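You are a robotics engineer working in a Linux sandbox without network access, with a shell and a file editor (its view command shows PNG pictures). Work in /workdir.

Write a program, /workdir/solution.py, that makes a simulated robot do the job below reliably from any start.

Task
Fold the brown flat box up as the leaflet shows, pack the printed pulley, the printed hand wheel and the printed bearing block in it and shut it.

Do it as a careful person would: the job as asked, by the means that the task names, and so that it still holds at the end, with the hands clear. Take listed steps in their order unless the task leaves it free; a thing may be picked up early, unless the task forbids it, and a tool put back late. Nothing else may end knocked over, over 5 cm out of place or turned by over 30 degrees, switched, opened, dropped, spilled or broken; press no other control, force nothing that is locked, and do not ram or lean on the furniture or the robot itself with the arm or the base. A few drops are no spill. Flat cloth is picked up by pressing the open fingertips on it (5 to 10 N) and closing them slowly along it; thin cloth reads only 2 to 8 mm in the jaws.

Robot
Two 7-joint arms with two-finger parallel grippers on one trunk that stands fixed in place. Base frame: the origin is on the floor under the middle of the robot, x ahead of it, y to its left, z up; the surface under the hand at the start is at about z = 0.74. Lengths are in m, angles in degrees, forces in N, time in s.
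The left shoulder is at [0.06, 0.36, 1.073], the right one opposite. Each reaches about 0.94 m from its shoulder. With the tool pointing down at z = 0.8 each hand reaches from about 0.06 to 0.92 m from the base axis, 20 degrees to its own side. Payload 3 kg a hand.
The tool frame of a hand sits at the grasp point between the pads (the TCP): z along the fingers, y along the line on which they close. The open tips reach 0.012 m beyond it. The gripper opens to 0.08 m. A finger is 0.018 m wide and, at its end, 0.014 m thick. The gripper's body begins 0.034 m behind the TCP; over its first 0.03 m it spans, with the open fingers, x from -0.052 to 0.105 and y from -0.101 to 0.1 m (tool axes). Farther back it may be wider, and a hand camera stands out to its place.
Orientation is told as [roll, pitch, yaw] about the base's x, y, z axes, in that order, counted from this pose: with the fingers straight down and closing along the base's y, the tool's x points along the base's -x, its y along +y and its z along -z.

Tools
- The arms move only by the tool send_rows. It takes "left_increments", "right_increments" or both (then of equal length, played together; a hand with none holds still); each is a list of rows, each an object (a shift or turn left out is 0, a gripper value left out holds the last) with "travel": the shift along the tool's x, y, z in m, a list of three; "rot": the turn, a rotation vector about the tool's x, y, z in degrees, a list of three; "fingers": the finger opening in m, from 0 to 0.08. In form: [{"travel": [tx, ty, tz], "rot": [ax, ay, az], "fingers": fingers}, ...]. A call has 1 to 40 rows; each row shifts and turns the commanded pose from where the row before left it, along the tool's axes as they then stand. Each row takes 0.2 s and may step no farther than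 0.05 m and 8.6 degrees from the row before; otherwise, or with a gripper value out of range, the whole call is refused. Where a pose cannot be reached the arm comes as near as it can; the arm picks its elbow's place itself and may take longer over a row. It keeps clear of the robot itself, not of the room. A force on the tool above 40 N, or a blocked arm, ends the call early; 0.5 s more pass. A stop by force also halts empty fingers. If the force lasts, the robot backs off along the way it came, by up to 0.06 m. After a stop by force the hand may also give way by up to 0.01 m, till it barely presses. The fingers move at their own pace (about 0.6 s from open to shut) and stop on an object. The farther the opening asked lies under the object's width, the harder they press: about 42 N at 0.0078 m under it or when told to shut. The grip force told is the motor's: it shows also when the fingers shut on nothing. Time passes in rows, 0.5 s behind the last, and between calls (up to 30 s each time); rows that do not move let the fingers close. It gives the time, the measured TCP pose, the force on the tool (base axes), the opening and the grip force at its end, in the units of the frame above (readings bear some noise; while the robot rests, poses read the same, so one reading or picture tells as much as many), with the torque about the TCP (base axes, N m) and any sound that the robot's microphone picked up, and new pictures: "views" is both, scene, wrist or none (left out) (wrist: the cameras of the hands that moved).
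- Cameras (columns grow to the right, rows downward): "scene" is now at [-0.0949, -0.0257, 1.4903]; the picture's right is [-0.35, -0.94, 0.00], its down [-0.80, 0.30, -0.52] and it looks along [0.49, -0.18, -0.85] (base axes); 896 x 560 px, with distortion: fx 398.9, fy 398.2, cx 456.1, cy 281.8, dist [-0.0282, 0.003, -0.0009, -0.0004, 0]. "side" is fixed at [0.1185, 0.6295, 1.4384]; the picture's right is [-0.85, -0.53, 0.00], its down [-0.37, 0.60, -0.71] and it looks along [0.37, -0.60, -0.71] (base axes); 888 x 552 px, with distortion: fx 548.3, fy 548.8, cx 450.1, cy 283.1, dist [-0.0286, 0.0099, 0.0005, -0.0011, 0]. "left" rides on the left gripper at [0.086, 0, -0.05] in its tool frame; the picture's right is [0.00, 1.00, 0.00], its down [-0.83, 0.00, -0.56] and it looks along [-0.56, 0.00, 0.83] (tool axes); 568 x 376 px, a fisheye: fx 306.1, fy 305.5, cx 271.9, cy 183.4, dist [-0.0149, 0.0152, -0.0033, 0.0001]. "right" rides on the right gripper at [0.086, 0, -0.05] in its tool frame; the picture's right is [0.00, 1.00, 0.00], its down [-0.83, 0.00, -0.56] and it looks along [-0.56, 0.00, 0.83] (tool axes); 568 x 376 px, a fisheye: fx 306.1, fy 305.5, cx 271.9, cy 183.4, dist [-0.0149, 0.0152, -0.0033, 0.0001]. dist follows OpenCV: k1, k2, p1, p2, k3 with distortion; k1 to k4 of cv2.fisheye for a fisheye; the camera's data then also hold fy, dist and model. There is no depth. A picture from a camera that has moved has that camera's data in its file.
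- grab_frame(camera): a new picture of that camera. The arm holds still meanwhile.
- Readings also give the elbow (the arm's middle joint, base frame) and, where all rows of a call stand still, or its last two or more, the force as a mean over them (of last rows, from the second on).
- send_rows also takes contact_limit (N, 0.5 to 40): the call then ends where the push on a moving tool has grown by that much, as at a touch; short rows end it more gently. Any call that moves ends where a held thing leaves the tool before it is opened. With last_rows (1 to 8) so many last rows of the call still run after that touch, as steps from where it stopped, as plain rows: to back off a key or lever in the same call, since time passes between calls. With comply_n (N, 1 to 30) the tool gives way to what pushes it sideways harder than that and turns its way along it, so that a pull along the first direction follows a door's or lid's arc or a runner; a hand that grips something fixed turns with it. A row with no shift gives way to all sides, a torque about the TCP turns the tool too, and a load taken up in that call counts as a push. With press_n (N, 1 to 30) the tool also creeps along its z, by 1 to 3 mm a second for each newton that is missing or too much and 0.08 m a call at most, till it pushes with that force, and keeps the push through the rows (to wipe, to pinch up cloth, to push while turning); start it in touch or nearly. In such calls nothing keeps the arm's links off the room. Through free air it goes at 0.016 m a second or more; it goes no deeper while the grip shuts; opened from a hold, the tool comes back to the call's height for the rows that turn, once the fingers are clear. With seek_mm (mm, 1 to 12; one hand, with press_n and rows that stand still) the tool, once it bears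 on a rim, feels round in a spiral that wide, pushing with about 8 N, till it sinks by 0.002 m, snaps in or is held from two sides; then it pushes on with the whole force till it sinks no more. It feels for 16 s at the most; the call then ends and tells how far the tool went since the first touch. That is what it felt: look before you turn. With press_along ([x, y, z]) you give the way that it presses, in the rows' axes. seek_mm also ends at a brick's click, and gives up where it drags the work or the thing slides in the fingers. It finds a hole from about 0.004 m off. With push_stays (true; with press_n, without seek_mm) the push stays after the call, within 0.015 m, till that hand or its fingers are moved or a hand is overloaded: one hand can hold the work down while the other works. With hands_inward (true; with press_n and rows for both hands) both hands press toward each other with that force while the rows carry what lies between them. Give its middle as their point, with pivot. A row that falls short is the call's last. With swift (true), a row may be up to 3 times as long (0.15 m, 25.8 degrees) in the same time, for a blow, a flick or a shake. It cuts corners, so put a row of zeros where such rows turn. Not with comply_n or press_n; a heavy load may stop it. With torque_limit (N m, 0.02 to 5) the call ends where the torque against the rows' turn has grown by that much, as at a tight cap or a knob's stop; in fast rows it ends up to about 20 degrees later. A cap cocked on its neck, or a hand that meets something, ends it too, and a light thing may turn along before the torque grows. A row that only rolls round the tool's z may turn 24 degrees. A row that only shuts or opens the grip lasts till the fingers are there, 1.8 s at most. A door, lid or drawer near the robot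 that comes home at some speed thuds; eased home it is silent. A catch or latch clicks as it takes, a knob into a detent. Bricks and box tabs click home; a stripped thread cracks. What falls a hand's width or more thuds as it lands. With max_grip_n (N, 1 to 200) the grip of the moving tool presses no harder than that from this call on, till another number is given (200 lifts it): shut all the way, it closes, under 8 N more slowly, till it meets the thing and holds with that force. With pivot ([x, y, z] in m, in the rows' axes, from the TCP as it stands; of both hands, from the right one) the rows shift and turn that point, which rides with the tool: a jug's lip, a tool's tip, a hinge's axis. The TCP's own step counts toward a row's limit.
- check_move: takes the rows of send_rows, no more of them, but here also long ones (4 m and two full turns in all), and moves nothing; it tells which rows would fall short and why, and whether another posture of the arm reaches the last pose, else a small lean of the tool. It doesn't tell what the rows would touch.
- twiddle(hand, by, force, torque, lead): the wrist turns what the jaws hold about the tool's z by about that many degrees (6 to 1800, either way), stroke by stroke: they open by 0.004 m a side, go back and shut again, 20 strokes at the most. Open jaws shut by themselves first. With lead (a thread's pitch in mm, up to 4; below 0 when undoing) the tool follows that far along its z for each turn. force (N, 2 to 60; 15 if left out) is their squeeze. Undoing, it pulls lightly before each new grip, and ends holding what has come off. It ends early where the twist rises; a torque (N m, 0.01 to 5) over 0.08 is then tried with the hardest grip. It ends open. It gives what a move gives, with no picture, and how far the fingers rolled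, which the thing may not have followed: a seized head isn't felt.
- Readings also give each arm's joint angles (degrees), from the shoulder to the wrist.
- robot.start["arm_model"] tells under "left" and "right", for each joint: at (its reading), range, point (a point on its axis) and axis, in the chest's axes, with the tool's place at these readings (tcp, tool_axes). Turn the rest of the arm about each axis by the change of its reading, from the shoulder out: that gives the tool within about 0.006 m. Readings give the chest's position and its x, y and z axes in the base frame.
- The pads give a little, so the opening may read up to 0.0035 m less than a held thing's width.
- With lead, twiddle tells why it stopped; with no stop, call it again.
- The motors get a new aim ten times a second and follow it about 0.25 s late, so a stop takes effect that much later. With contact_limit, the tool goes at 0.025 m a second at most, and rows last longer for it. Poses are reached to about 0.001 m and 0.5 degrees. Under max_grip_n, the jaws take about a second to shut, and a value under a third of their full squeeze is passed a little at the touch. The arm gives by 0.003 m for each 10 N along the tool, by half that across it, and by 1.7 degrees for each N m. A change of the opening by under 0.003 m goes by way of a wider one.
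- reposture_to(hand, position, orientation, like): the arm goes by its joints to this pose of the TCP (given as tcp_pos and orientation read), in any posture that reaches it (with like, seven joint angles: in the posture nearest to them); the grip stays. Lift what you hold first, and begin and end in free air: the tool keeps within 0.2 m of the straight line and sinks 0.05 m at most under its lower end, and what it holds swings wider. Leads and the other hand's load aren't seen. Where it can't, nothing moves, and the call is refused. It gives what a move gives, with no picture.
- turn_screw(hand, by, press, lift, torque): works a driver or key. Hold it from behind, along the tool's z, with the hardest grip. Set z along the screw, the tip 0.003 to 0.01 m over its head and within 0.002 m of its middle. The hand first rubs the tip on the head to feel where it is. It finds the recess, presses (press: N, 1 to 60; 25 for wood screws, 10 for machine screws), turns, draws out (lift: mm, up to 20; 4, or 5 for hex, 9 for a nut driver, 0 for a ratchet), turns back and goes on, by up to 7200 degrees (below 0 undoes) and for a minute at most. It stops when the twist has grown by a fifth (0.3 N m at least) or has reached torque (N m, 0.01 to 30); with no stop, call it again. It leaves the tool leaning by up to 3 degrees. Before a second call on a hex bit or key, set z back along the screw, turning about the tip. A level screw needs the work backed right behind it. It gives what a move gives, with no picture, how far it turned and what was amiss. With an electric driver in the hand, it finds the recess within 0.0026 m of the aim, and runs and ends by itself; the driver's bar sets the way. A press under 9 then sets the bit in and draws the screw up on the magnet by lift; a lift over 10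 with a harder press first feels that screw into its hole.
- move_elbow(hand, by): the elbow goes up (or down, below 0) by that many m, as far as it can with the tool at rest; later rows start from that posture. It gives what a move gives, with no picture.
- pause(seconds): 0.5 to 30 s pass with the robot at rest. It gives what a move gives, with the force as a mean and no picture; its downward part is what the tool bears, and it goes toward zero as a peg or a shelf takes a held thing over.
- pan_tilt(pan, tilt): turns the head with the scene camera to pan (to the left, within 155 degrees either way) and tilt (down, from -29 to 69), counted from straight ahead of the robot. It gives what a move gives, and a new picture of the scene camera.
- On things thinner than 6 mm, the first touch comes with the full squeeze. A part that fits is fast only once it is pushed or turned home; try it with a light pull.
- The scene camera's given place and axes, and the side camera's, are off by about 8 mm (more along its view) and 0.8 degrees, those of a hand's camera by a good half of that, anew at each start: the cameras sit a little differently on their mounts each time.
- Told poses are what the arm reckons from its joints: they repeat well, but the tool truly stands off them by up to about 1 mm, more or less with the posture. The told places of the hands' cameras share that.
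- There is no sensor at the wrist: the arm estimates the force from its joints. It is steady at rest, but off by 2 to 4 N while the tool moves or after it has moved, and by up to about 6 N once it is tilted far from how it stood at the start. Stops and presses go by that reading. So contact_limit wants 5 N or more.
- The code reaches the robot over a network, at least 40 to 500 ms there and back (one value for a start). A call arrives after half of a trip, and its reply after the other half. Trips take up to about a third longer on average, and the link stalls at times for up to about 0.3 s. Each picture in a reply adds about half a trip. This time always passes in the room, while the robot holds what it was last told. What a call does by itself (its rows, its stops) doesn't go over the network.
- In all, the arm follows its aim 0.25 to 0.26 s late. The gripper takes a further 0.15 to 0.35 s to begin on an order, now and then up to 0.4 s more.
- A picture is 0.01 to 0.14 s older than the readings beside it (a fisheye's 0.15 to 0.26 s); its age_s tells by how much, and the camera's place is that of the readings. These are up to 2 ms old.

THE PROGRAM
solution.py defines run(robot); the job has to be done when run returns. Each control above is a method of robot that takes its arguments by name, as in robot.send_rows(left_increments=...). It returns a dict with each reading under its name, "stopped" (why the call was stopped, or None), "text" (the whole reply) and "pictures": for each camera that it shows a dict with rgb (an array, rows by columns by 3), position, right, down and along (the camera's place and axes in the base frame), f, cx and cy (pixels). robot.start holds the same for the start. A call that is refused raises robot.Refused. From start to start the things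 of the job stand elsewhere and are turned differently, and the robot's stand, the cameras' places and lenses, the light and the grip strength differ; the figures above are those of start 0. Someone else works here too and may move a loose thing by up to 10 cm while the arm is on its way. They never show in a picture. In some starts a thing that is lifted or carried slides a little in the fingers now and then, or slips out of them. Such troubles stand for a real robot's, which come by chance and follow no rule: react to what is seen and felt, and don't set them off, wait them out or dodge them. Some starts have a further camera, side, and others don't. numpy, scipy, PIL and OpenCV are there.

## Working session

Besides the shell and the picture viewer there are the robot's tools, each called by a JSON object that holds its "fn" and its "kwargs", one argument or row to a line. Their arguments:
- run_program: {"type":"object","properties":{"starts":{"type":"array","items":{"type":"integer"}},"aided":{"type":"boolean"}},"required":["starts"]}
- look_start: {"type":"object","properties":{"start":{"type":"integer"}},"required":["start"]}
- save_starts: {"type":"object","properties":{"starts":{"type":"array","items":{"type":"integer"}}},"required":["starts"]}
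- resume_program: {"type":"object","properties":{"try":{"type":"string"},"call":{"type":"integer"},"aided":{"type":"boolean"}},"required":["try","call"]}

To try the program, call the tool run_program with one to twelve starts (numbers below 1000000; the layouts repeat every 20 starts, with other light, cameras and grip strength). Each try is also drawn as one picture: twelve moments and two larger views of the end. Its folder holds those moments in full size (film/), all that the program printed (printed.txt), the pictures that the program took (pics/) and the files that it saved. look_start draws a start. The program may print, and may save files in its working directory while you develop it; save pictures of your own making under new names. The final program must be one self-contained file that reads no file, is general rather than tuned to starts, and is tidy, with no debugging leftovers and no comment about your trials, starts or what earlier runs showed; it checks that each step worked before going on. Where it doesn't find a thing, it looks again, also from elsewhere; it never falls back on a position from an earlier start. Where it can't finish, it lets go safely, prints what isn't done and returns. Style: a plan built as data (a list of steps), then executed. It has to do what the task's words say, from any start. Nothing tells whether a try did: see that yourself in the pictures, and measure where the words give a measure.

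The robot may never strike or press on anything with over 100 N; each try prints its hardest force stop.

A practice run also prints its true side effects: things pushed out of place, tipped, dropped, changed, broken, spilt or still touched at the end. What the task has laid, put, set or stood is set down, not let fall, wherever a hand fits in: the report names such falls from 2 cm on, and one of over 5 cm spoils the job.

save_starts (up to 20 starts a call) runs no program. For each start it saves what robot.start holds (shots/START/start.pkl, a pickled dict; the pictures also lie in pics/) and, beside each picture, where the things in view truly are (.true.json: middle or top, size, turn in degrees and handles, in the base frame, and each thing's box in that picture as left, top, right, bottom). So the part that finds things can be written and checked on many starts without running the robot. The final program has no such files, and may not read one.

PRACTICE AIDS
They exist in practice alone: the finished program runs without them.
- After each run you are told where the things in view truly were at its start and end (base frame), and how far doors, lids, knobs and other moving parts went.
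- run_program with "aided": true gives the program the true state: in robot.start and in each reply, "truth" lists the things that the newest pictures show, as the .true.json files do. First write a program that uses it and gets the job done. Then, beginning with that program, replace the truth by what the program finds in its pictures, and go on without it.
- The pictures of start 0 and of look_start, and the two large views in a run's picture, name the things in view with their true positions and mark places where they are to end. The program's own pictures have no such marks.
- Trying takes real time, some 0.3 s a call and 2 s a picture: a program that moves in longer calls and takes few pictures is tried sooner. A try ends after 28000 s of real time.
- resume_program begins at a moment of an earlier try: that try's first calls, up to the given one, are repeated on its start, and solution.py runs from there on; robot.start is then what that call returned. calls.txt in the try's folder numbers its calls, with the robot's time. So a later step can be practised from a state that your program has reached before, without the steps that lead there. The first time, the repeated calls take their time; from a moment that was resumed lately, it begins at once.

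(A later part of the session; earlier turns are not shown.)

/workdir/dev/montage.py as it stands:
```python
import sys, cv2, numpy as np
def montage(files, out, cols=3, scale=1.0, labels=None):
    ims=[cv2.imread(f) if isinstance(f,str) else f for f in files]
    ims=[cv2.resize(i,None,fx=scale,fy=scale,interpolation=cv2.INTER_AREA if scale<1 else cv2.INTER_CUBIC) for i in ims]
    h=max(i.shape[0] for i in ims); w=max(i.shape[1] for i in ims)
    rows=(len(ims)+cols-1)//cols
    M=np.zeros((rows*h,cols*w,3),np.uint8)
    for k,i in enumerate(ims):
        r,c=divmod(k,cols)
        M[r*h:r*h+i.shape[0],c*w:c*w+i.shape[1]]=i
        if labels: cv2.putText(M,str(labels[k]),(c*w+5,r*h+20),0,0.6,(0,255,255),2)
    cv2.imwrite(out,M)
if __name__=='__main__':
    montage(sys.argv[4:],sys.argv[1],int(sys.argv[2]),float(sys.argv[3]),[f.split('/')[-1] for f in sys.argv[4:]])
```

View /workdir/dev/m0.png

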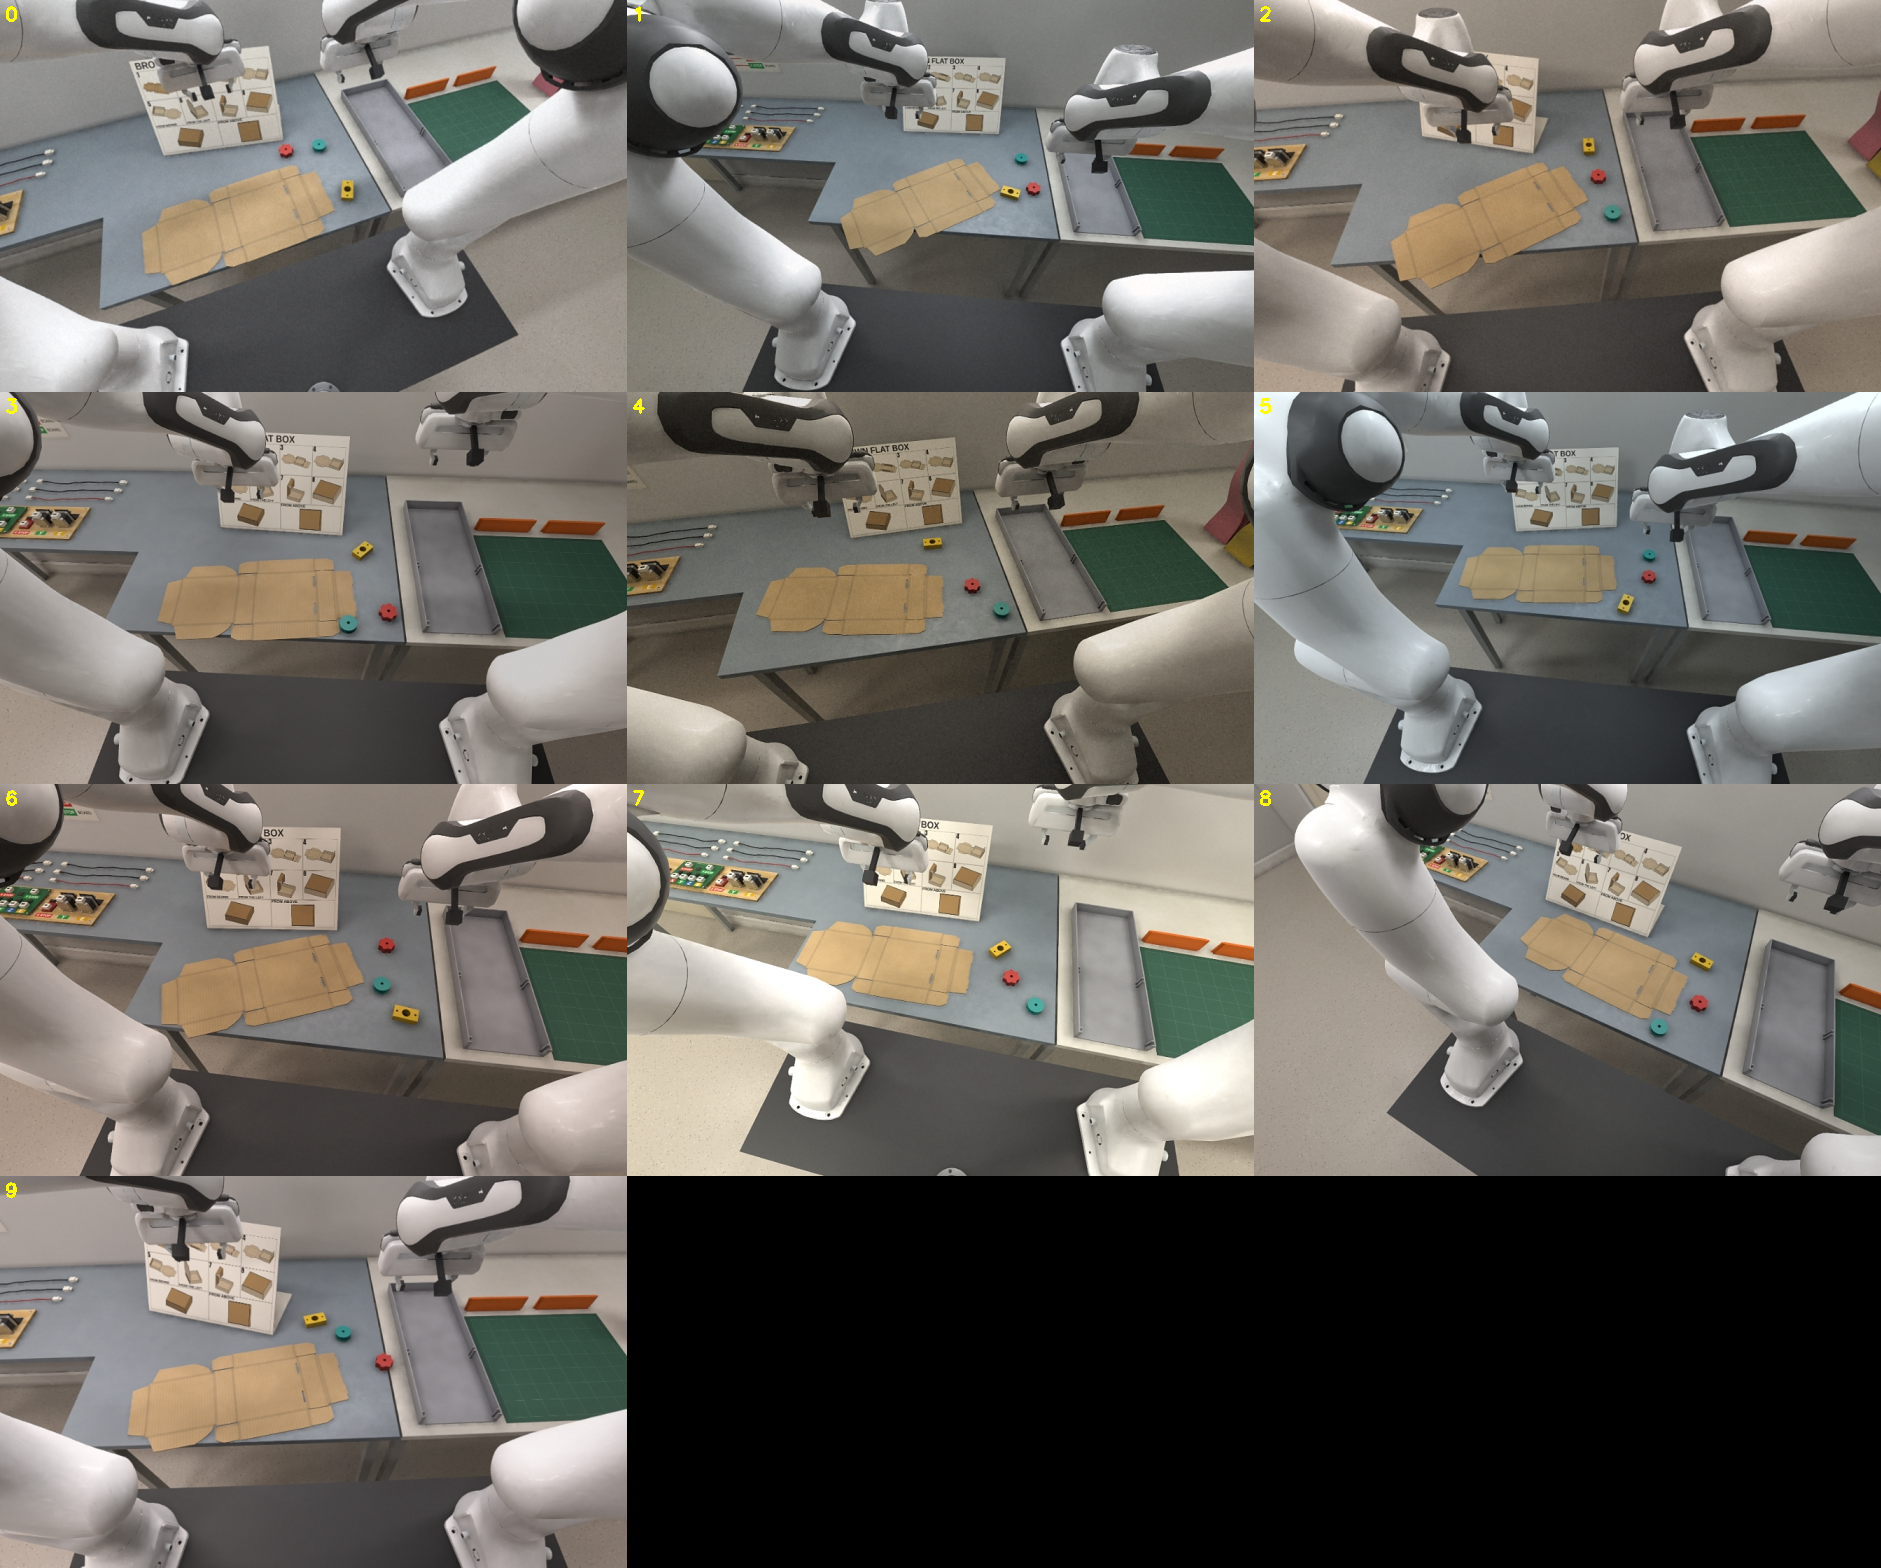

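View /workdir/dev/m1.png

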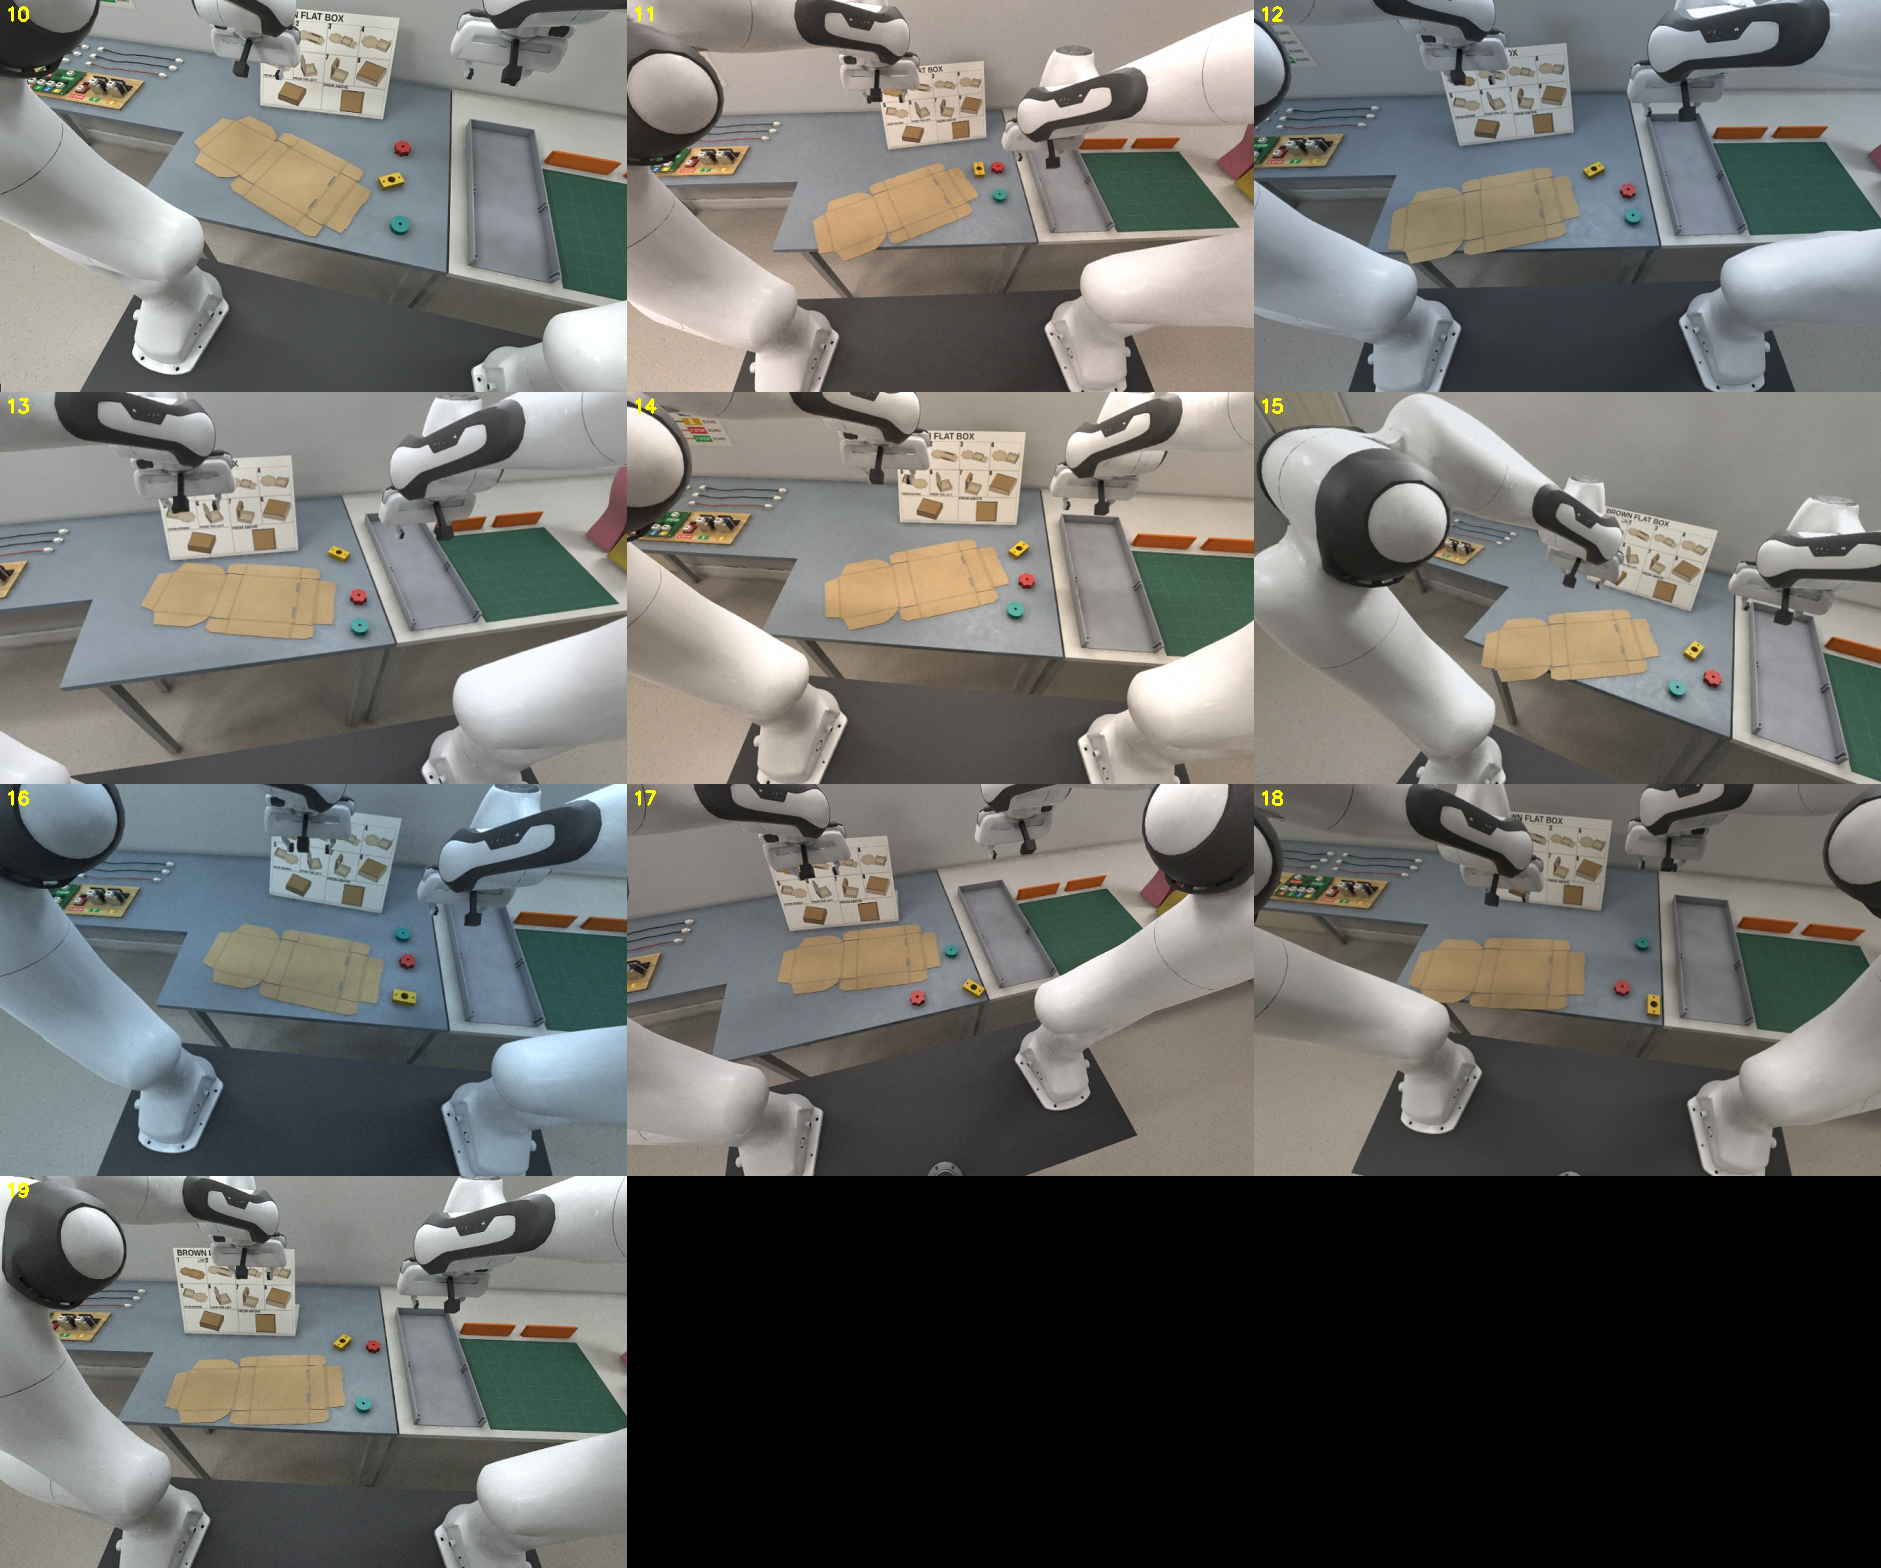

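```bash
cd /workdir; python3 -c "
import json,glob,numpy as np
from collections import defaultdict
A=defaultdict(lambda: defaultdict(list))
for i in range(20):
    T={}
    for f in glob.glob(f'shots/{i}/pics/*.true.json'):
        for t in json.load(open(f))['things']: T[t['name']]=t
    b=T['brown flat box']; c=np.array(b['centre']); 
    l=T.get('brown flat box lid'); w=T.get('brown flat box inner wall')
    d=np.array(l['pivot'])-np.array(w['pivot']); a=np.arctan2(-d[0],d[1])
    R=np.array([[np.cos(a),-np.sin(a),0],[np.sin(a),np.cos(a),0],[0,0,1]])
    print(i, round(np.degrees(a),1), sorted(p.split('_')[-1][:-4] for p in glob.glob(f'shots/{i}/pics/*.png')), b['centre'][2], end=' | ')
    for n,t in T.items():
        if n.startswith('brown flat box '):
            for k in('centre','pivot','top'):
                if k in t: A[n][k].append(R.T@(np.array(t[k])-c))
            if 'handles' in t: A[n]['handle'].append(R.T@(np.array(t['handles'][0])-c))
            if 'axis' in t: A[n]['axis'].append(R.T@np.array(t['axis'])); A[n]['so'].append(t['shut_open']+[t['now']])
        if n.startswith('printed') or n=='box leaflet': print(n.split()[-1], np.round(R.T@(np.array(t['centre'])-c),3)[:2], end=' ')
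    print()
for n in sorted(A):
    print(n, {k:np.round(np.mean(v,0),4).tolist() for k,v in A[n].items()}, len(A[n].get('centre',[])))
"
```

```text
0 2.2 ['left', 'right', 'scene', 'side'] 0.741 | pulley [ 0.172 -0.25 ] wheel [ 0.195 -0.136] block [-0.034 -0.262] leaflet [0.393 0.039] Traceback (most recent call last):
  File "<string>", line 11, in <module>
    d=np.array(l['pivot'])-np.array(w['pivot']); a=np.arctan2(-d[0],d[1])
                                    ~^^^^^^^^^
TypeError: 'NoneType' object is not subscriptable
```

```bash
cd /workdir; python3 -c "
import json,glob,numpy as np
from collections import defaultdict
A=defaultdict(lambda: defaultdict(list))
for i in range(20):
    T={}
    for f in glob.glob(f'shots/{i}/pics/*.true.json'):
        for t in json.load(open(f))['things']: T[t['name']]=t
    b=T['brown flat box']; c=np.array(b['centre']); 
    l=T.get('brown flat box lid'); w=T.get('brown flat box inner wall')
    if l and w:
      d=np.array(l['pivot'])-np.array(w['pivot']); a=np.arctan2(-d[0],d[1])
    else: a=np.radians(b['yaw'])
    R=np.array([[np.cos(a),-np.sin(a),0],[np.sin(a),np.cos(a),0],[0,0,1]])
    print(i, round(np.degrees(a),1), len(glob.glob(f'shots/{i}/pics/*.png')), b['centre'][2], end=' | ')
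    for n,t in T.items():
        if n.startswith('brown flat box '):
            for k in('centre','pivot','top'):
                if k in t: A[n][k].append(R.T@(np.array(t[k])-c))
            if 'handles' in t: A[n]['handle'].append(R.T@(np.array(t['handles'][0])-c))
            if 'axis' in t: A[n]['axis'].append(R.T@np.array(t['axis'])); A[n]['so'].append(t['shut_open']+[t['now']])
        if n.startswith('printed') or n=='box leaflet': print(n.split()[-1], np.round(R.T@(np.array(t['centre'])-c),3)[:2], end=' ')
    print()
for n in sorted(A):
    print(n[15:], {k:np.round(np.mean(v,0),4).tolist() for k,v in A[n].items()}, len(A[n].get('centre',[])))
"
```

```text
0 2.2 4 0.741 | pulley [ 0.172 -0.25 ] wheel [ 0.195 -0.136] block [-0.034 -0.262] leaflet [0.393 0.039] 
1 32.0 4 0.741 | pulley [ 0.009 -0.354] wheel [-0.137 -0.3  ] block [-0.114 -0.215] 
2 25.0 4 0.741 | pulley [-0.163 -0.229] wheel [-0.023 -0.27 ] block [ 0.109 -0.316] 
3 6.0 4 0.741 | pulley [-0.108 -0.172] wheel [-0.077 -0.287] block [ 0.153 -0.247] leaflet [0.359 0.002] 
4 -8.0 4 0.741 | pulley [-0.067 -0.373] wheel [ 0.029 -0.294] block [ 0.228 -0.167] 
5 5.7 4 0.741 | pulley [ 0.075 -0.337] wheel [-0.03  -0.319] block [-0.147 -0.223] leaflet [ 0.328 -0.012] 
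6 22.8 4 0.741 | pulley [-0.109 -0.238] wheel [ 0.029 -0.311] block [-0.214 -0.262] leaflet [ 0.291 -0.014] 
7 2.0 4 0.741 | pulley [-0.092 -0.403] wheel [-0.007 -0.327] block [ 0.095 -0.285] leaflet [0.307 0.007] 
8 -4.0 4 0.741 | pulley [-0.139 -0.185] wheel [-0.002 -0.258] block [ 0.156 -0.217] leaflet [0.257 0.194] 
9 10.2 4 0.741 | pulley [ 0.141 -0.241] wheel [ 0.011 -0.325] block [ 0.213 -0.171] leaflet [0.368 0.107] 
10 -20.0 4 0.741 | pulley [ 0.02  -0.313] wheel [ 0.271 -0.201] block [ 0.138 -0.23 ] leaflet [0.362 0.142] 
11 23.0 4 0.741 | pulley [-0.112 -0.263] wheel [ 0.009 -0.331] block [ 0.029 -0.259] 
12 11.7 4 0.741 | pulley [-0.124 -0.351] wheel [-0.03  -0.371] block [ 0.077 -0.288] leaflet [ 0.388 -0.062] 
13 -13.8 4 0.741 | pulley [-0.088 -0.272] wheel [ 0.019 -0.269] block [ 0.202 -0.204] leaflet [0.266 0.159] 
14 19.0 4 0.741 | pulley [-0.182 -0.176] wheel [-0.09  -0.249] block [ 0.037 -0.275] 
15 29.0 4 0.741 | pulley [-0.202 -0.208] wheel [-0.182 -0.326] block [-0.08  -0.311] 
16 -8.0 4 0.741 | pulley [ 0.193 -0.248] wheel [ 0.088 -0.271] block [-0.048 -0.272] leaflet [0.382 0.043] 
17 -6.0 4 0.741 | pulley [-0.026 -0.246] wheel [-0.202 -0.107] block [-0.193 -0.293] leaflet [0.263 0.14 ] 
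18 6.0 4 0.741 | pulley [ 0.123 -0.396] wheel [-0.057 -0.317] block [-0.115 -0.406] 
19 4.5 4 0.741 | pulley [-0.082 -0.255] wheel [ 0.163 -0.322] block [ 0.187 -0.213] leaflet [0.343 0.161] 
back wall {'centre': [0.0003, 0.1172, 0.0], 'pivot': [0.0001, 0.0916, 0.0], 'axis': [1.001, -0.0004, 0.0], 'so': [90.0, 0.0, 0.0]} 20
front wall {'centre': [-0.0001, -0.1173, 0.0], 'pivot': [0.0, -0.0916, 0.0], 'axis': [-1.0013, -0.0002, 0.0], 'so': [90.0, 0.0, 0.0]} 15
inner wall {'centre': [0.0, -0.1746, 0.0], 'pivot': [0.0003, -0.1495, 0.0], 'handle': [0.0002, -0.1917, 0.0], 'axis': [-1.0009, -0.0012, 0.0], 'so': [90.0, 0.0, 0.0]} 11
inside {'top': [0.0001, 0.0017, 0.002]} 0
left back ear {'centre': [-0.1119, 0.1171, 0.0], 'pivot': [-0.1126, 0.0885, 0.0], 'handle': [-0.1016, 0.1389, 0.0], 'axis': [1.0012, -0.0011, 0.0], 'so': [90.0, 0.0, 0.0]} 13
left front ear {'centre': [-0.1117, -0.1174, 0.0], 'pivot': [-0.1126, -0.0882, 0.0], 'handle': [-0.1016, -0.1401, 0.0], 'axis': [-1.0012, -0.0017, 0.0], 'so': [90.0, 0.0, 0.0]} 9
left lid wing {'centre': [-0.1012, 0.2329, 0.0], 'pivot': [-0.0816, 0.2292, 0.0], 'handle': [-0.1166, 0.2448, 0.0], 'axis': [0.0036, 1.0002, 0.0], 'so': [90.0, 0.0, 0.0]} 4
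left side {'centre': [-0.112, 0.0001, 0.0], 'pivot': [-0.0866, 0.0001, 0.0], 'axis': [0.0003, 1.0003, 0.0], 'so': [90.0, 0.0, 0.0]} 11
lid {'centre': [0.0004, 0.2292, 0.0], 'pivot': [0.0004, 0.1426, 0.0], 'axis': [1.0012, -0.0007, 0.0], 'so': [90.0, 0.0, 0.0]} 17
lid flap {'centre': [0.0012, 0.3364, 0.0], 'pivot': [0.0007, 0.3154, 0.0], 'handle': [0.0008, 0.3503, 0.0], 'axis': [1.0005, -0.0045, 0.0], 'so': [90.0, 0.0, 0.0]} 3
right back ear {'centre': [0.1122, 0.1165, 0.0], 'pivot': [0.113, 0.088, 0.0], 'handle': [0.108, 0.1385, 0.0], 'axis': [1.001, -0.0004, 0.0], 'so': [90.0, 0.0, 0.0]} 20
right front ear {'centre': [0.1119, -0.1177, 0.0], 'pivot': [0.1128, -0.0884, 0.0], 'handle': [0.1076, -0.1404, 0.0], 'axis': [-1.0006, -0.0002, 0.0], 'so': [90.0, 0.0, 0.0]} 14
right lid wing {'centre': [0.1024, 0.2324, 0.0], 'pivot': [0.0824, 0.2293, 0.0], 'handle': [0.1174, 0.2442, 0.0], 'axis': [-0.0, -1.001, 0.0], 'so': [90.0, 0.0, 0.0]} 18
right side {'centre': [0.1123, -0.0002, 0.0], 'pivot': [0.0866, -0.0002, 0.0], 'axis': [-0.0004, -1.001, 0.0], 'so': [90.0, 0.0, 0.0]} 20
wall top {'centre': [-0.0, -0.1463, 0.0], 'pivot': [-0.0002, -0.1426, 0.0], 'axis': [-1.0014, 0.0005, 0.0], 'so': [90.0, 0.0, 0.0]} 15
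```

```bash
cd /workdir; cat > dev/lib0.py <<'E'
import numpy as np, cv2, pickle
from scipy.spatial.transform import Rotation as Rot, Slerp
R0=np.diag([-1.,1,-1])
def rpy(r,p,y): return Rot.from_euler('xyz',[r,p,y],degrees=True).as_matrix()@R0
def to_rpy(R): return Rot.from_matrix(R@R0).as_euler('xyz',degrees=True)
class Bot:
    def __init__(s,robot):
        s.r=robot; s.last=robot.start; s.cmd={}; s.n=0
        for h in('left','right'): s.cmd[h]=s.pose(h)
    def pose(s,h): return np.array(s.last[h+'_tcp_pos']),rpy(*s.last[h+'_orientation'])
    def rows(s,h,p,R,f=None,step=0.04,turn=8,n=None):
        p0,Ra=s.cmd[h]; p=np.array(p,float)
        rv=Rot.from_matrix(Ra.T@R).as_rotvec()
        n=n or max(1,int(np.ceil(max(np.linalg.norm(p-p0)/step,np.degrees(np.linalg.norm(rv))/turn))))
        out=[]
        for k in range(n):
            Rk=Ra@Rot.from_rotvec(rv*k/n).as_matrix()
            row={'travel':(Rk.T@(p-p0)/n).tolist(),'rot':np.degrees(rv/n).tolist()}
            if f is not None: row['fingers']=f
            out.append(row)
        s.cmd[h]=(p,R); return out
    def go(s,h,p,R,f=None,step=0.04,turn=8,**kw):
        rows=s.rows(h,p,R,f,step,turn)
        for i in range(0,len(rows),40):
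            s.last=s.r.send_rows(**{h+'_increments':rows[i:i+40]},**kw)
            if s.last['stopped']: print('STOP',s.last['stopped']); s.cmd[h]=s.pose(h); break
        print(h,'to',np.round(p,4),'at',s.last[h+'_tcp_pos'],s.last[h+'_orientation'],'F',s.last[h+'_ft_force'],'w',s.last[h+'_gripper_width'])
        return s.last
    def snap(s,cam,name):
        r=s.r.grab_frame(camera=cam); pic=r['pictures'][cam]
        pickle.dump(pic,open(name+'.pkl','wb')); return pic
E
cat dev/lib0.py > solution.py; cat >> solution.py <<'E'
def run(robot):
    b=Bot(robot)
    print([m for m in dir(robot) if not m.startswith('_')])
    # leaflet
    yaw=-11
    Rz=Rot.from_euler('z',yaw,degrees=True).as_matrix()
    C=np.array([0.743,0.057,0.873])
    b.go('left',[0.5,0.1,1.05],rpy(0,0,0))
    R=rpy(0,-25,yaw)
    along=R@np.array([-0.56,0,0.83]); up=R@np.array([-0.83,0,-0.56])
    k=0
    for d,u,v in [(0.3,0,0.02),(0.19,0.11,0.09),(0.19,0,0.09),(0.19,-0.11,0.09),(0.19,-0.11,0.0),(0.19,0,0.0),(0.19,0.11,0.0)]:
        cam=C-along*(d+0.02)+Rz@np.array([0,u,0])+up*v
        r=b.go('left',cam-R@np.array([0.086,0,-0.05]),R)
        if k==0: print(r['text']); print(r.keys())
        b.snap('left',f'leaf{k}'); k+=1
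    b.go('left',[0.45,0.1,1.0],rpy(0,0,0))
    R=rpy(0,30,0)
    for k,y in enumerate([0.28,0.12,0,-0.12]):
        cam=np.array([0.35,y,0.74+0.27])
        b.go('left',cam-R@np.array([0.086,0,-0.05]),R)
        b.snap('left',f'blank{k}')
    b.go('left',[0.45,0.3,1.0],rpy(0,0,0))
    print(robot.check_move(left_increments=[{'travel':[0,0,0.2]},{'rot':[80,0,0]}]))
    for c in('scene','side'): b.snap(c,c)
E
```

```text
(no output)
```

{"fn": "run_program", "kwargs": {
  "starts": [0],
  "aided": true
}}

```text
start 0: the program ran to its end; ended at 29 s after 28 calls; force stops 0; side effects: none; picture: runs/002_start0/film.png
truly, at the start (base frame, m): brown flat box middle [0.352, 0.003, 0.741], turned 2.0 degrees; printed pulley middle [0.533, -0.24, 0.75], turned 66.0 degrees; brown flat box inside top [0.352, 0.004, 0.743], turned 2.0 degrees; printed hand wheel middle [0.552, -0.126, 0.75], turned -145.0 degrees; printed bearing block middle [0.328, -0.26, 0.75], turned 156.0 degrees; box leaflet middle [0.743, 0.057, 0.873], turned -101.0 degrees; brown flat box right side middle [0.464, 0.007, 0.741], turned to 0.0 degrees (shut 90.0, open 0.0); brown flat box right back ear middle [0.46, 0.123, 0.741], turned to 0.0 degrees (shut 90.0, open 0.0); cloth tray middle [0.5, -0.51, 0.76], turned -90.0 degrees; brown flat box right front ear middle [0.468, -0.111, 0.741], turned to -0.0 degrees (shut 90.0, open 0.0); brown flat box inner wall middle [0.358, -0.172, 0.741], turned to 0.0 degrees (shut 90.0, open 0.0); brown flat box right lid wing middle [0.446, 0.239, 0.741], turned to 0.0 degrees (shut 90.0, open 0.0); brown flat box back wall middle [0.348, 0.12, 0.741], turned to -0.0 degrees (shut 90.0, open 0.0); brown flat box wall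 top middle [0.357, -0.143, 0.741], turned to -0.0 degrees (shut 90.0, open 0.0); brown flat box front wall middle [0.356, -0.114, 0.741], turned to -0.0 degrees (shut 90.0, open 0.0); brown flat box lid middle [0.344, 0.232, 0.741], turned to 0.0 degrees (shut 90.0, open 0.0)
truly, at the end (base frame, m): brown flat box middle [0.352, 0.003, 0.741], turned 2.0 degrees; printed pulley middle [0.533, -0.24, 0.75], turned 66.0 degrees; brown flat box inside top [0.352, 0.004, 0.743], turned 2.0 degrees; printed hand wheel middle [0.552, -0.126, 0.75], turned -145.0 degrees; printed bearing block middle [0.328, -0.26, 0.75], turned 156.0 degrees; brown flat box right lid wing middle [0.446, 0.239, 0.741], turned to 0.0 degrees (shut 90.0, open 0.0); brown flat box lid flap middle [0.341, 0.339, 0.741], turned to 0.0 degrees (shut 90.0, open 0.0); brown flat box lid middle [0.344, 0.232, 0.741], turned to 0.0 degrees (shut 90.0, open 0.0); brown flat box right back ear middle [0.46, 0.123, 0.741], turned to 0.0 degrees (shut 90.0, open 0.0); cloth tray middle [0.5, -0.51, 0.76], turned -90.0 degrees; brown flat box back wall middle [0.348, 0.12, 0.741], turned to -0.0 degrees (shut 90.0, open 0.0); brown flat box left lid wing middle [0.242, 0.232, 0.741], turned to 0.0 degrees (shut 90.0, open 0.0); brown flat box inner wall middle [0.358, -0.172, 0.741], turned to 0.0 degrees (shut 90.0, open 0.0); brown flat box right front ear middle [0.468, -0.111, 0.741], turned to -0.0 degrees (shut 90.0, open 0.0); brown flat box wall top middle [0.357, -0.143, 0.741], turned to -0.0 degrees (shut 90.0, open 0.0); brown flat box left back ear middle [0.236, 0.115, 0.741], turned to 0.0 degrees (shut 90.0, open 0.0)
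truly, parts that move: brown flat box right side turns from 90 (shut) to 0 (open) degrees: 0 at the start, 0 to 0 on the way, 0 at the end; brown flat box right back ear turns from 90 (shut) to 0 (open) degrees: 0 at the start, 0 to 0 on the way, 0 at the end; brown flat box right front ear turns from 90 (shut) to 0 (open) degrees: -0 at the start, -0 to -0 on the way, -0 at the end; brown flat box inner wall turns from 90 (shut) to 0 (open) degrees: 0 at the start, 0 to 0 on the way, 0 at the end; brown flat box right lid wing turns from 90 (shut) to 0 (open) degrees: 0 at the start, 0 to 0 on the way, 0 at the end; brown flat box back wall turns from 90 (shut) to 0 (open) degrees: -0 at the start, -0 to -0 on the way, -0 at the end; brown flat box wall top turns from 90 (shut) to 0 (open) degrees: -0 at the start, -0 to -0 on the way, -0 at the end; brown flat box front wall turns from 90 (shut) to 0 (open) degrees: -0 at the start, -0 to -0 on the way, -0 at the end
49, 0.02], 'yaw': -145.0, 'tilt': 0, 'foot_top_z': [0.74, 0.76]}, {'name': 'printed bearing block', 'centre': [0.328, -0.26, 0.75], 'size': [0.064, 0.036, 0.02], 'yaw': 156.0, 'tilt': 0, 'foot_top_z': [0.74, 0.76]}, {'name': 'brown flat box right lid wing', 'centre': [0.446, 0.239, 0.741], 'handles': [[0.461, 0.251, 0.741]], 'moves': 'turns', 'axis': [0.04, -1.0, 0.0], 'pivot': [0.426, 0.235, 0.741], 'now': 0.0, 'shut_open': [90.0, 0.0]}, {'name': 'brown flat box lid flap', 'centre': [0.341, 0.339, 0.741], 'handles': [[0.34, 0.353, 0.741]], 'moves': 'turns', 'axis': [1.0, 0.04, 0.0], 'pivot': [0.341, 0.318, 0.741], 'now': 0.0, 'shut_open': [90.0, 0.0]}, {'name': 'brown flat box lid', 'centre': [0.344, 0.232, 0.741], 'moves': 'turns', 'axis': [1.0, 0.04, 0.0], 'pivot': [0.347, 0.145, 0.741], 'now': 0.0, 'shut_open':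 [90.0, 0.0]}, {'name': 'brown flat box right back ear', 'centre': [0.46, 0.123, 0.741], 'handles': [[0.455, 0.145, 0.741]], 'moves': 'turns', 'axis': [1.0, 0.04, 0.0], 'pivot': [0.462, 0.095, 0.741], 'now': 0.0, 'shut_open': [90.0, 0.0]}, {'name': 'cloth tray', 'centre': [0.5, -0.51, 0.76], 'size': [0.2, 0.5, 0.04], 'yaw': -90.0, 'tilt': 0, 'foot_top_z': [0.74, 0.78]}, {'name': 'brown flat box back wall', 'centre': [0.348, 0.12, 0.741], 'moves': 'turns', 'axis': [1.0, 0.04, 0.0], 'pivot': [0.349, 0.094, 0.741], 'now': -0.0, 'shut_open': [90.0, 0.0]}, {'name': 'brown flat box left lid wing', 'centre': [0.242, 0.232, 0.741], 'handles': [[0.227, 0.243, 0.741]], 'moves': 'turns', 'axis': [-0.04, 1.0, 0.0], 'pivot': [0.262, 0.229, 0.741], 'now': 0.0, 'shut_open': [90.0, 0.0]}, {'name': 'brown flat box inner wall', 'centre': [0.358, -0.172, 0.741], 'handles': [[0.359, -0.189, 0.741]], 'moves': 'turns', 'axis': [-1.0, -0.04, 0.0], 'pivot': [0.358, -0.147, 0.741], 'now': 0.0, 'shut_open': [90.0, 0.0]}, {'name': 'brown flat box right front ear', 'centre': [0.468, -0.111, 0.741], 'handles': [[0.465, -0.134, 0.741]], 'moves': 'turns', 'axis': [-1.0, -0.04, 0.0], 'pivot': [0.468, -0.081, 0.741], 'now': -0.0, 'shut_open': [90.0, 0.0]}, {'name': 'brown flat box wall top', 'centre': [0.357, -0.143, 0.741], 'moves': 'turns', 'axis': [-1.0, -0.04, 0.0], 'pivot': [0.357, -0.14, 0.741], 'now': -0.0, 'shut_open': [90.0, 0.0]}, {'name': 'brown flat box left back ear', 'centre': [0.236, 0.115, 0.741], 'handles': [[0.246, 0.138, 0.741]], 'moves': 'turns', 'axis': [1.0, 0.04, 0.0], 'pivot': [0.237, 0.087, 0.741], 'now': 0.0, 'shut_open': [90.0, 0.0]}], 'pictures': {}}
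```

```bash
cd /workdir; ls runs/002_start0 runs/002_start0/*/; cut -c1-700 runs/002_start0/printed.txt | head -50; head -5 runs/002_start0/calls.txt | cut -c1-300
```

```text
runs/002_start0:
blank0.pkl
blank1.pkl
blank2.pkl
blank3.pkl
calls.txt
film
film.png
leaf0.pkl
leaf1.pkl
leaf2.pkl
leaf3.pkl
leaf4.pkl
leaf5.pkl
leaf6.pkl
pics
printed.txt
scene.pkl
side.pkl
solution.py

runs/002_start0/film/:
00_0s.png
01_5s.png
02_5s.png
03_10s.png
04_16s.png
05_16s.png
06_22s.png
07_22s.png
08_27s.png
09_28s.png
10_28s.png
11_29s.png

runs/002_start0/pics/:
000_left.json
000_left.png
000_right.json
000_right.png
000_scene.json
000_scene.png
000_side.json
000_side.png
003_left.json
003_left.png
005_left.json
005_left.png
008_left.json
008_left.png
010_left.json
010_left.png
012_left.json
012_left.png
015_left.json
015_left.png
017_left.json
017_left.png
021_left.json
021_left.png
023_left.json
023_left.png
026_left.json
026_left.png
028_left.json
028_left.png
032_scene.json
032_scene.png
033_side.json
033_side.png
['Refused', 'start']
left to [0.5  0.1  1.05] at [0.4991, 0.0999, 1.0493] [-0.1, -0.2, 0.0] F [-1.1, -0.9, 0.7] w 0.08
left to [0.5808 0.0885 1.0462] at [0.5805, 0.0881, 1.0464] [0.3, -24.8, -11.2] F [0.7, 0.5, -0.3] w 0.08
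clock: 2.9
left_tcp_pos: [0.5805, 0.0881, 1.0464]
left_orientation: [0.3, -24.8, -11.2]
left_ft_force: [0.7, 0.5, -0.3]
left_ft_torque: [-0.22, 0.26, -0.14]
left_gripper_width: 0.08
left_grasp_force: 0.0
left_joint angles: [23.2, -0.5, 4.7, 131.0, -16.2, 26.5, 29.8]
left_elbow: [0.131, 0.3219, 1.3898]
right_tcp_pos: [0.5045, -0.3428, 1.0253]
right_orientation: [0.0, 0.0, 0.1]
right_ft_force: [0.0, 0.4, 0.1]
right_ft_torque: [0.03, 0.09, 0.16]
right_gripper_width: 0.08
right_grasp_force: 0.0
right_joint angles: [0.6, -14.4, 1.5, 141.7, 0.4, 52.7, 1.8]
right_elbow: [0.0611, -0.3579, 1.3999]
left joints allow a turn about the tool's z of: [230.0, -80.0]
chest position: [-0.0, 0.0001, 1.0729]
chest axes: [[1.0, 0.0, 0.0001], [0.0, 1.0, 0.0], [-0.0001, 0.0, 1.0]]
head pan, tilt: [-20.3, 58.6]
dict_keys(['stopped', 'text', 'clock', 'left_tcp_pos', 'left_orientation', 'left_ft_force', 'left_ft_torque', 'left_gripper_width', 'left_grasp_force', 'left_joint angles', 'left_elbow', 'right_tcp_pos', 'right_orientation', 'right_ft_force', 'right_ft_torque', 'right_gripper_width', 'right_grasp_force', 'right_joint angles', 'right_elbow', "left joints allow a turn about the tool's z of", 'chest position', 'chest axes', 'head pan, tilt', 'truth', 'pictures'])
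left to [0.7299 0.1716 1.0495] at [0.7302, 0.1717, 1.0495] [0.1, -24.7, -11.2] F [0.3, 1.3, 2.0] w 0.08
left to [0.7089 0.0636 1.0495] at [0.7088, 0.0634, 1.0488] [0.4, -24.8, -11.2] F [-0.2, -0.6, 0.8] w 0.08
left to [ 0.6879 -0.0443  1.0495] at [0.6874, -0.0445, 1.0488] [0.4, -24.8, -11.1] F [0.6, 0.7, 0.3] w 0.08
left to [ 0.6423 -0.0355  0.9723] at [0.6418, -0.036, 0.9717] [0.2, -24.9, -11.2] F [0.5, -0.3, 2.2] w 0.08
left to [0.6633 0.0725 0.9723] at [0.6627, 0.0727, 0.9721] [0.1, -24.9, -11.2] F [1.5, 0.0, 1.0] w 0.08
left to [0.6843 0.1805 0.9723] at [0.6844, 0.18, 0.9726] [0.1, -24.9, -11.3] F [-1.4, -1.2, -0.1] w 0.08
left to [0.45 0.1  1.  ] at [0.4497, 0.1001, 0.9992] [-0.1, -0.4, 0.2] F [1.8, 0.9, 0.0] w 0.08
left to [0.3995 0.28   0.9237] at [0.3993, 0.2802, 0.9237] [0.0, 29.8, -0.2] F [-2.4, -0.3, -0.2] w 0.08
left to [0.3995 0.12   0.9237] at [0.3989, 0.1195, 0.9233] [0.2, 29.8, -0.2] F [-2.9, 0.8, 2.0] w 0.08
left to [0.3995 0.     0.9237] at [0.399, -0.0004, 0.9237] [0.2, 30.1, 0.1] F [-2.5, 0.6, 1.1] w 0.08
left to [ 0.3995 -0.12    0.9237] at [0.3992, -0.1205, 0.9228] [0.2, 30.0, 0.1] F [-3.0, 2.5, 1.0] w 0.08
left to [0.45 0.3  1.  ] at [0.4501, 0.2995, 1.0002] [0.1, 0.0, -0.1] F [-0.4, -0.1, 1.1] w 0.08
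{'stopped': None, 'text': 'every row is in reach', 'every row is in reach': '', 'truth': [{'name': 'brown flat box', 'centre': [0.352, 0.003, 0.741], 'size': [0.173, 0.183, 0.003], 'yaw': 2.0, 'tilt': 0, 'foot_top_z': [0.74, 0.743]}, {'name': 'printed pulley', 'centre': [0.533, -0.24, 0.75], 'size': [0.048, 0.048, 0.02], 'yaw': 66.0, 'tilt': 0, 'foot_top_z': [0.74, 0.76]}, {'name': 'brown flat box inside', 'top': [0.352, 0.004, 0.743], 'size': [0.146, 0.146], 'yaw': 2.0}, {'name': 'printed hand wheel', 'centre': [0.552, -0.126, 0.75], 'size': [0.05, 0.049, 0.02], 'yaw': -145.0, 'tilt': 0, 'foot_top_z': [0.74, 0.76]}, {'name': 'printed bearing block', 'centre': [0.328, -0.26, 0.75], 'size': [
1 1.4 s send_rows
2 2.9 s send_rows
3 3.1 s grab_frame
4 5.0 s send_rows
5 5.2 s grab_frame
```

```bash
cd /workdir; python3 -c "
import sys; sys.path.insert(0,'dev')
from montage import montage
import pickle,cv2
L=[pickle.load(open(f'runs/002_start0/leaf{k}.pkl','rb'))['rgb'][::-1,::-1,::-1].copy() for k in range(7)]
montage([L[1],L[3],L[6],L[4]],'dev/m0.png',2,1.6)
L=[pickle.load(open(f'runs/002_start0/blank{k}.pkl','rb'))['rgb'][::-1,::-1,::-1].copy() for k in range(4)]
montage(L,'dev/m1.png',2,1.0)
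"
```

```text
(no output)
```

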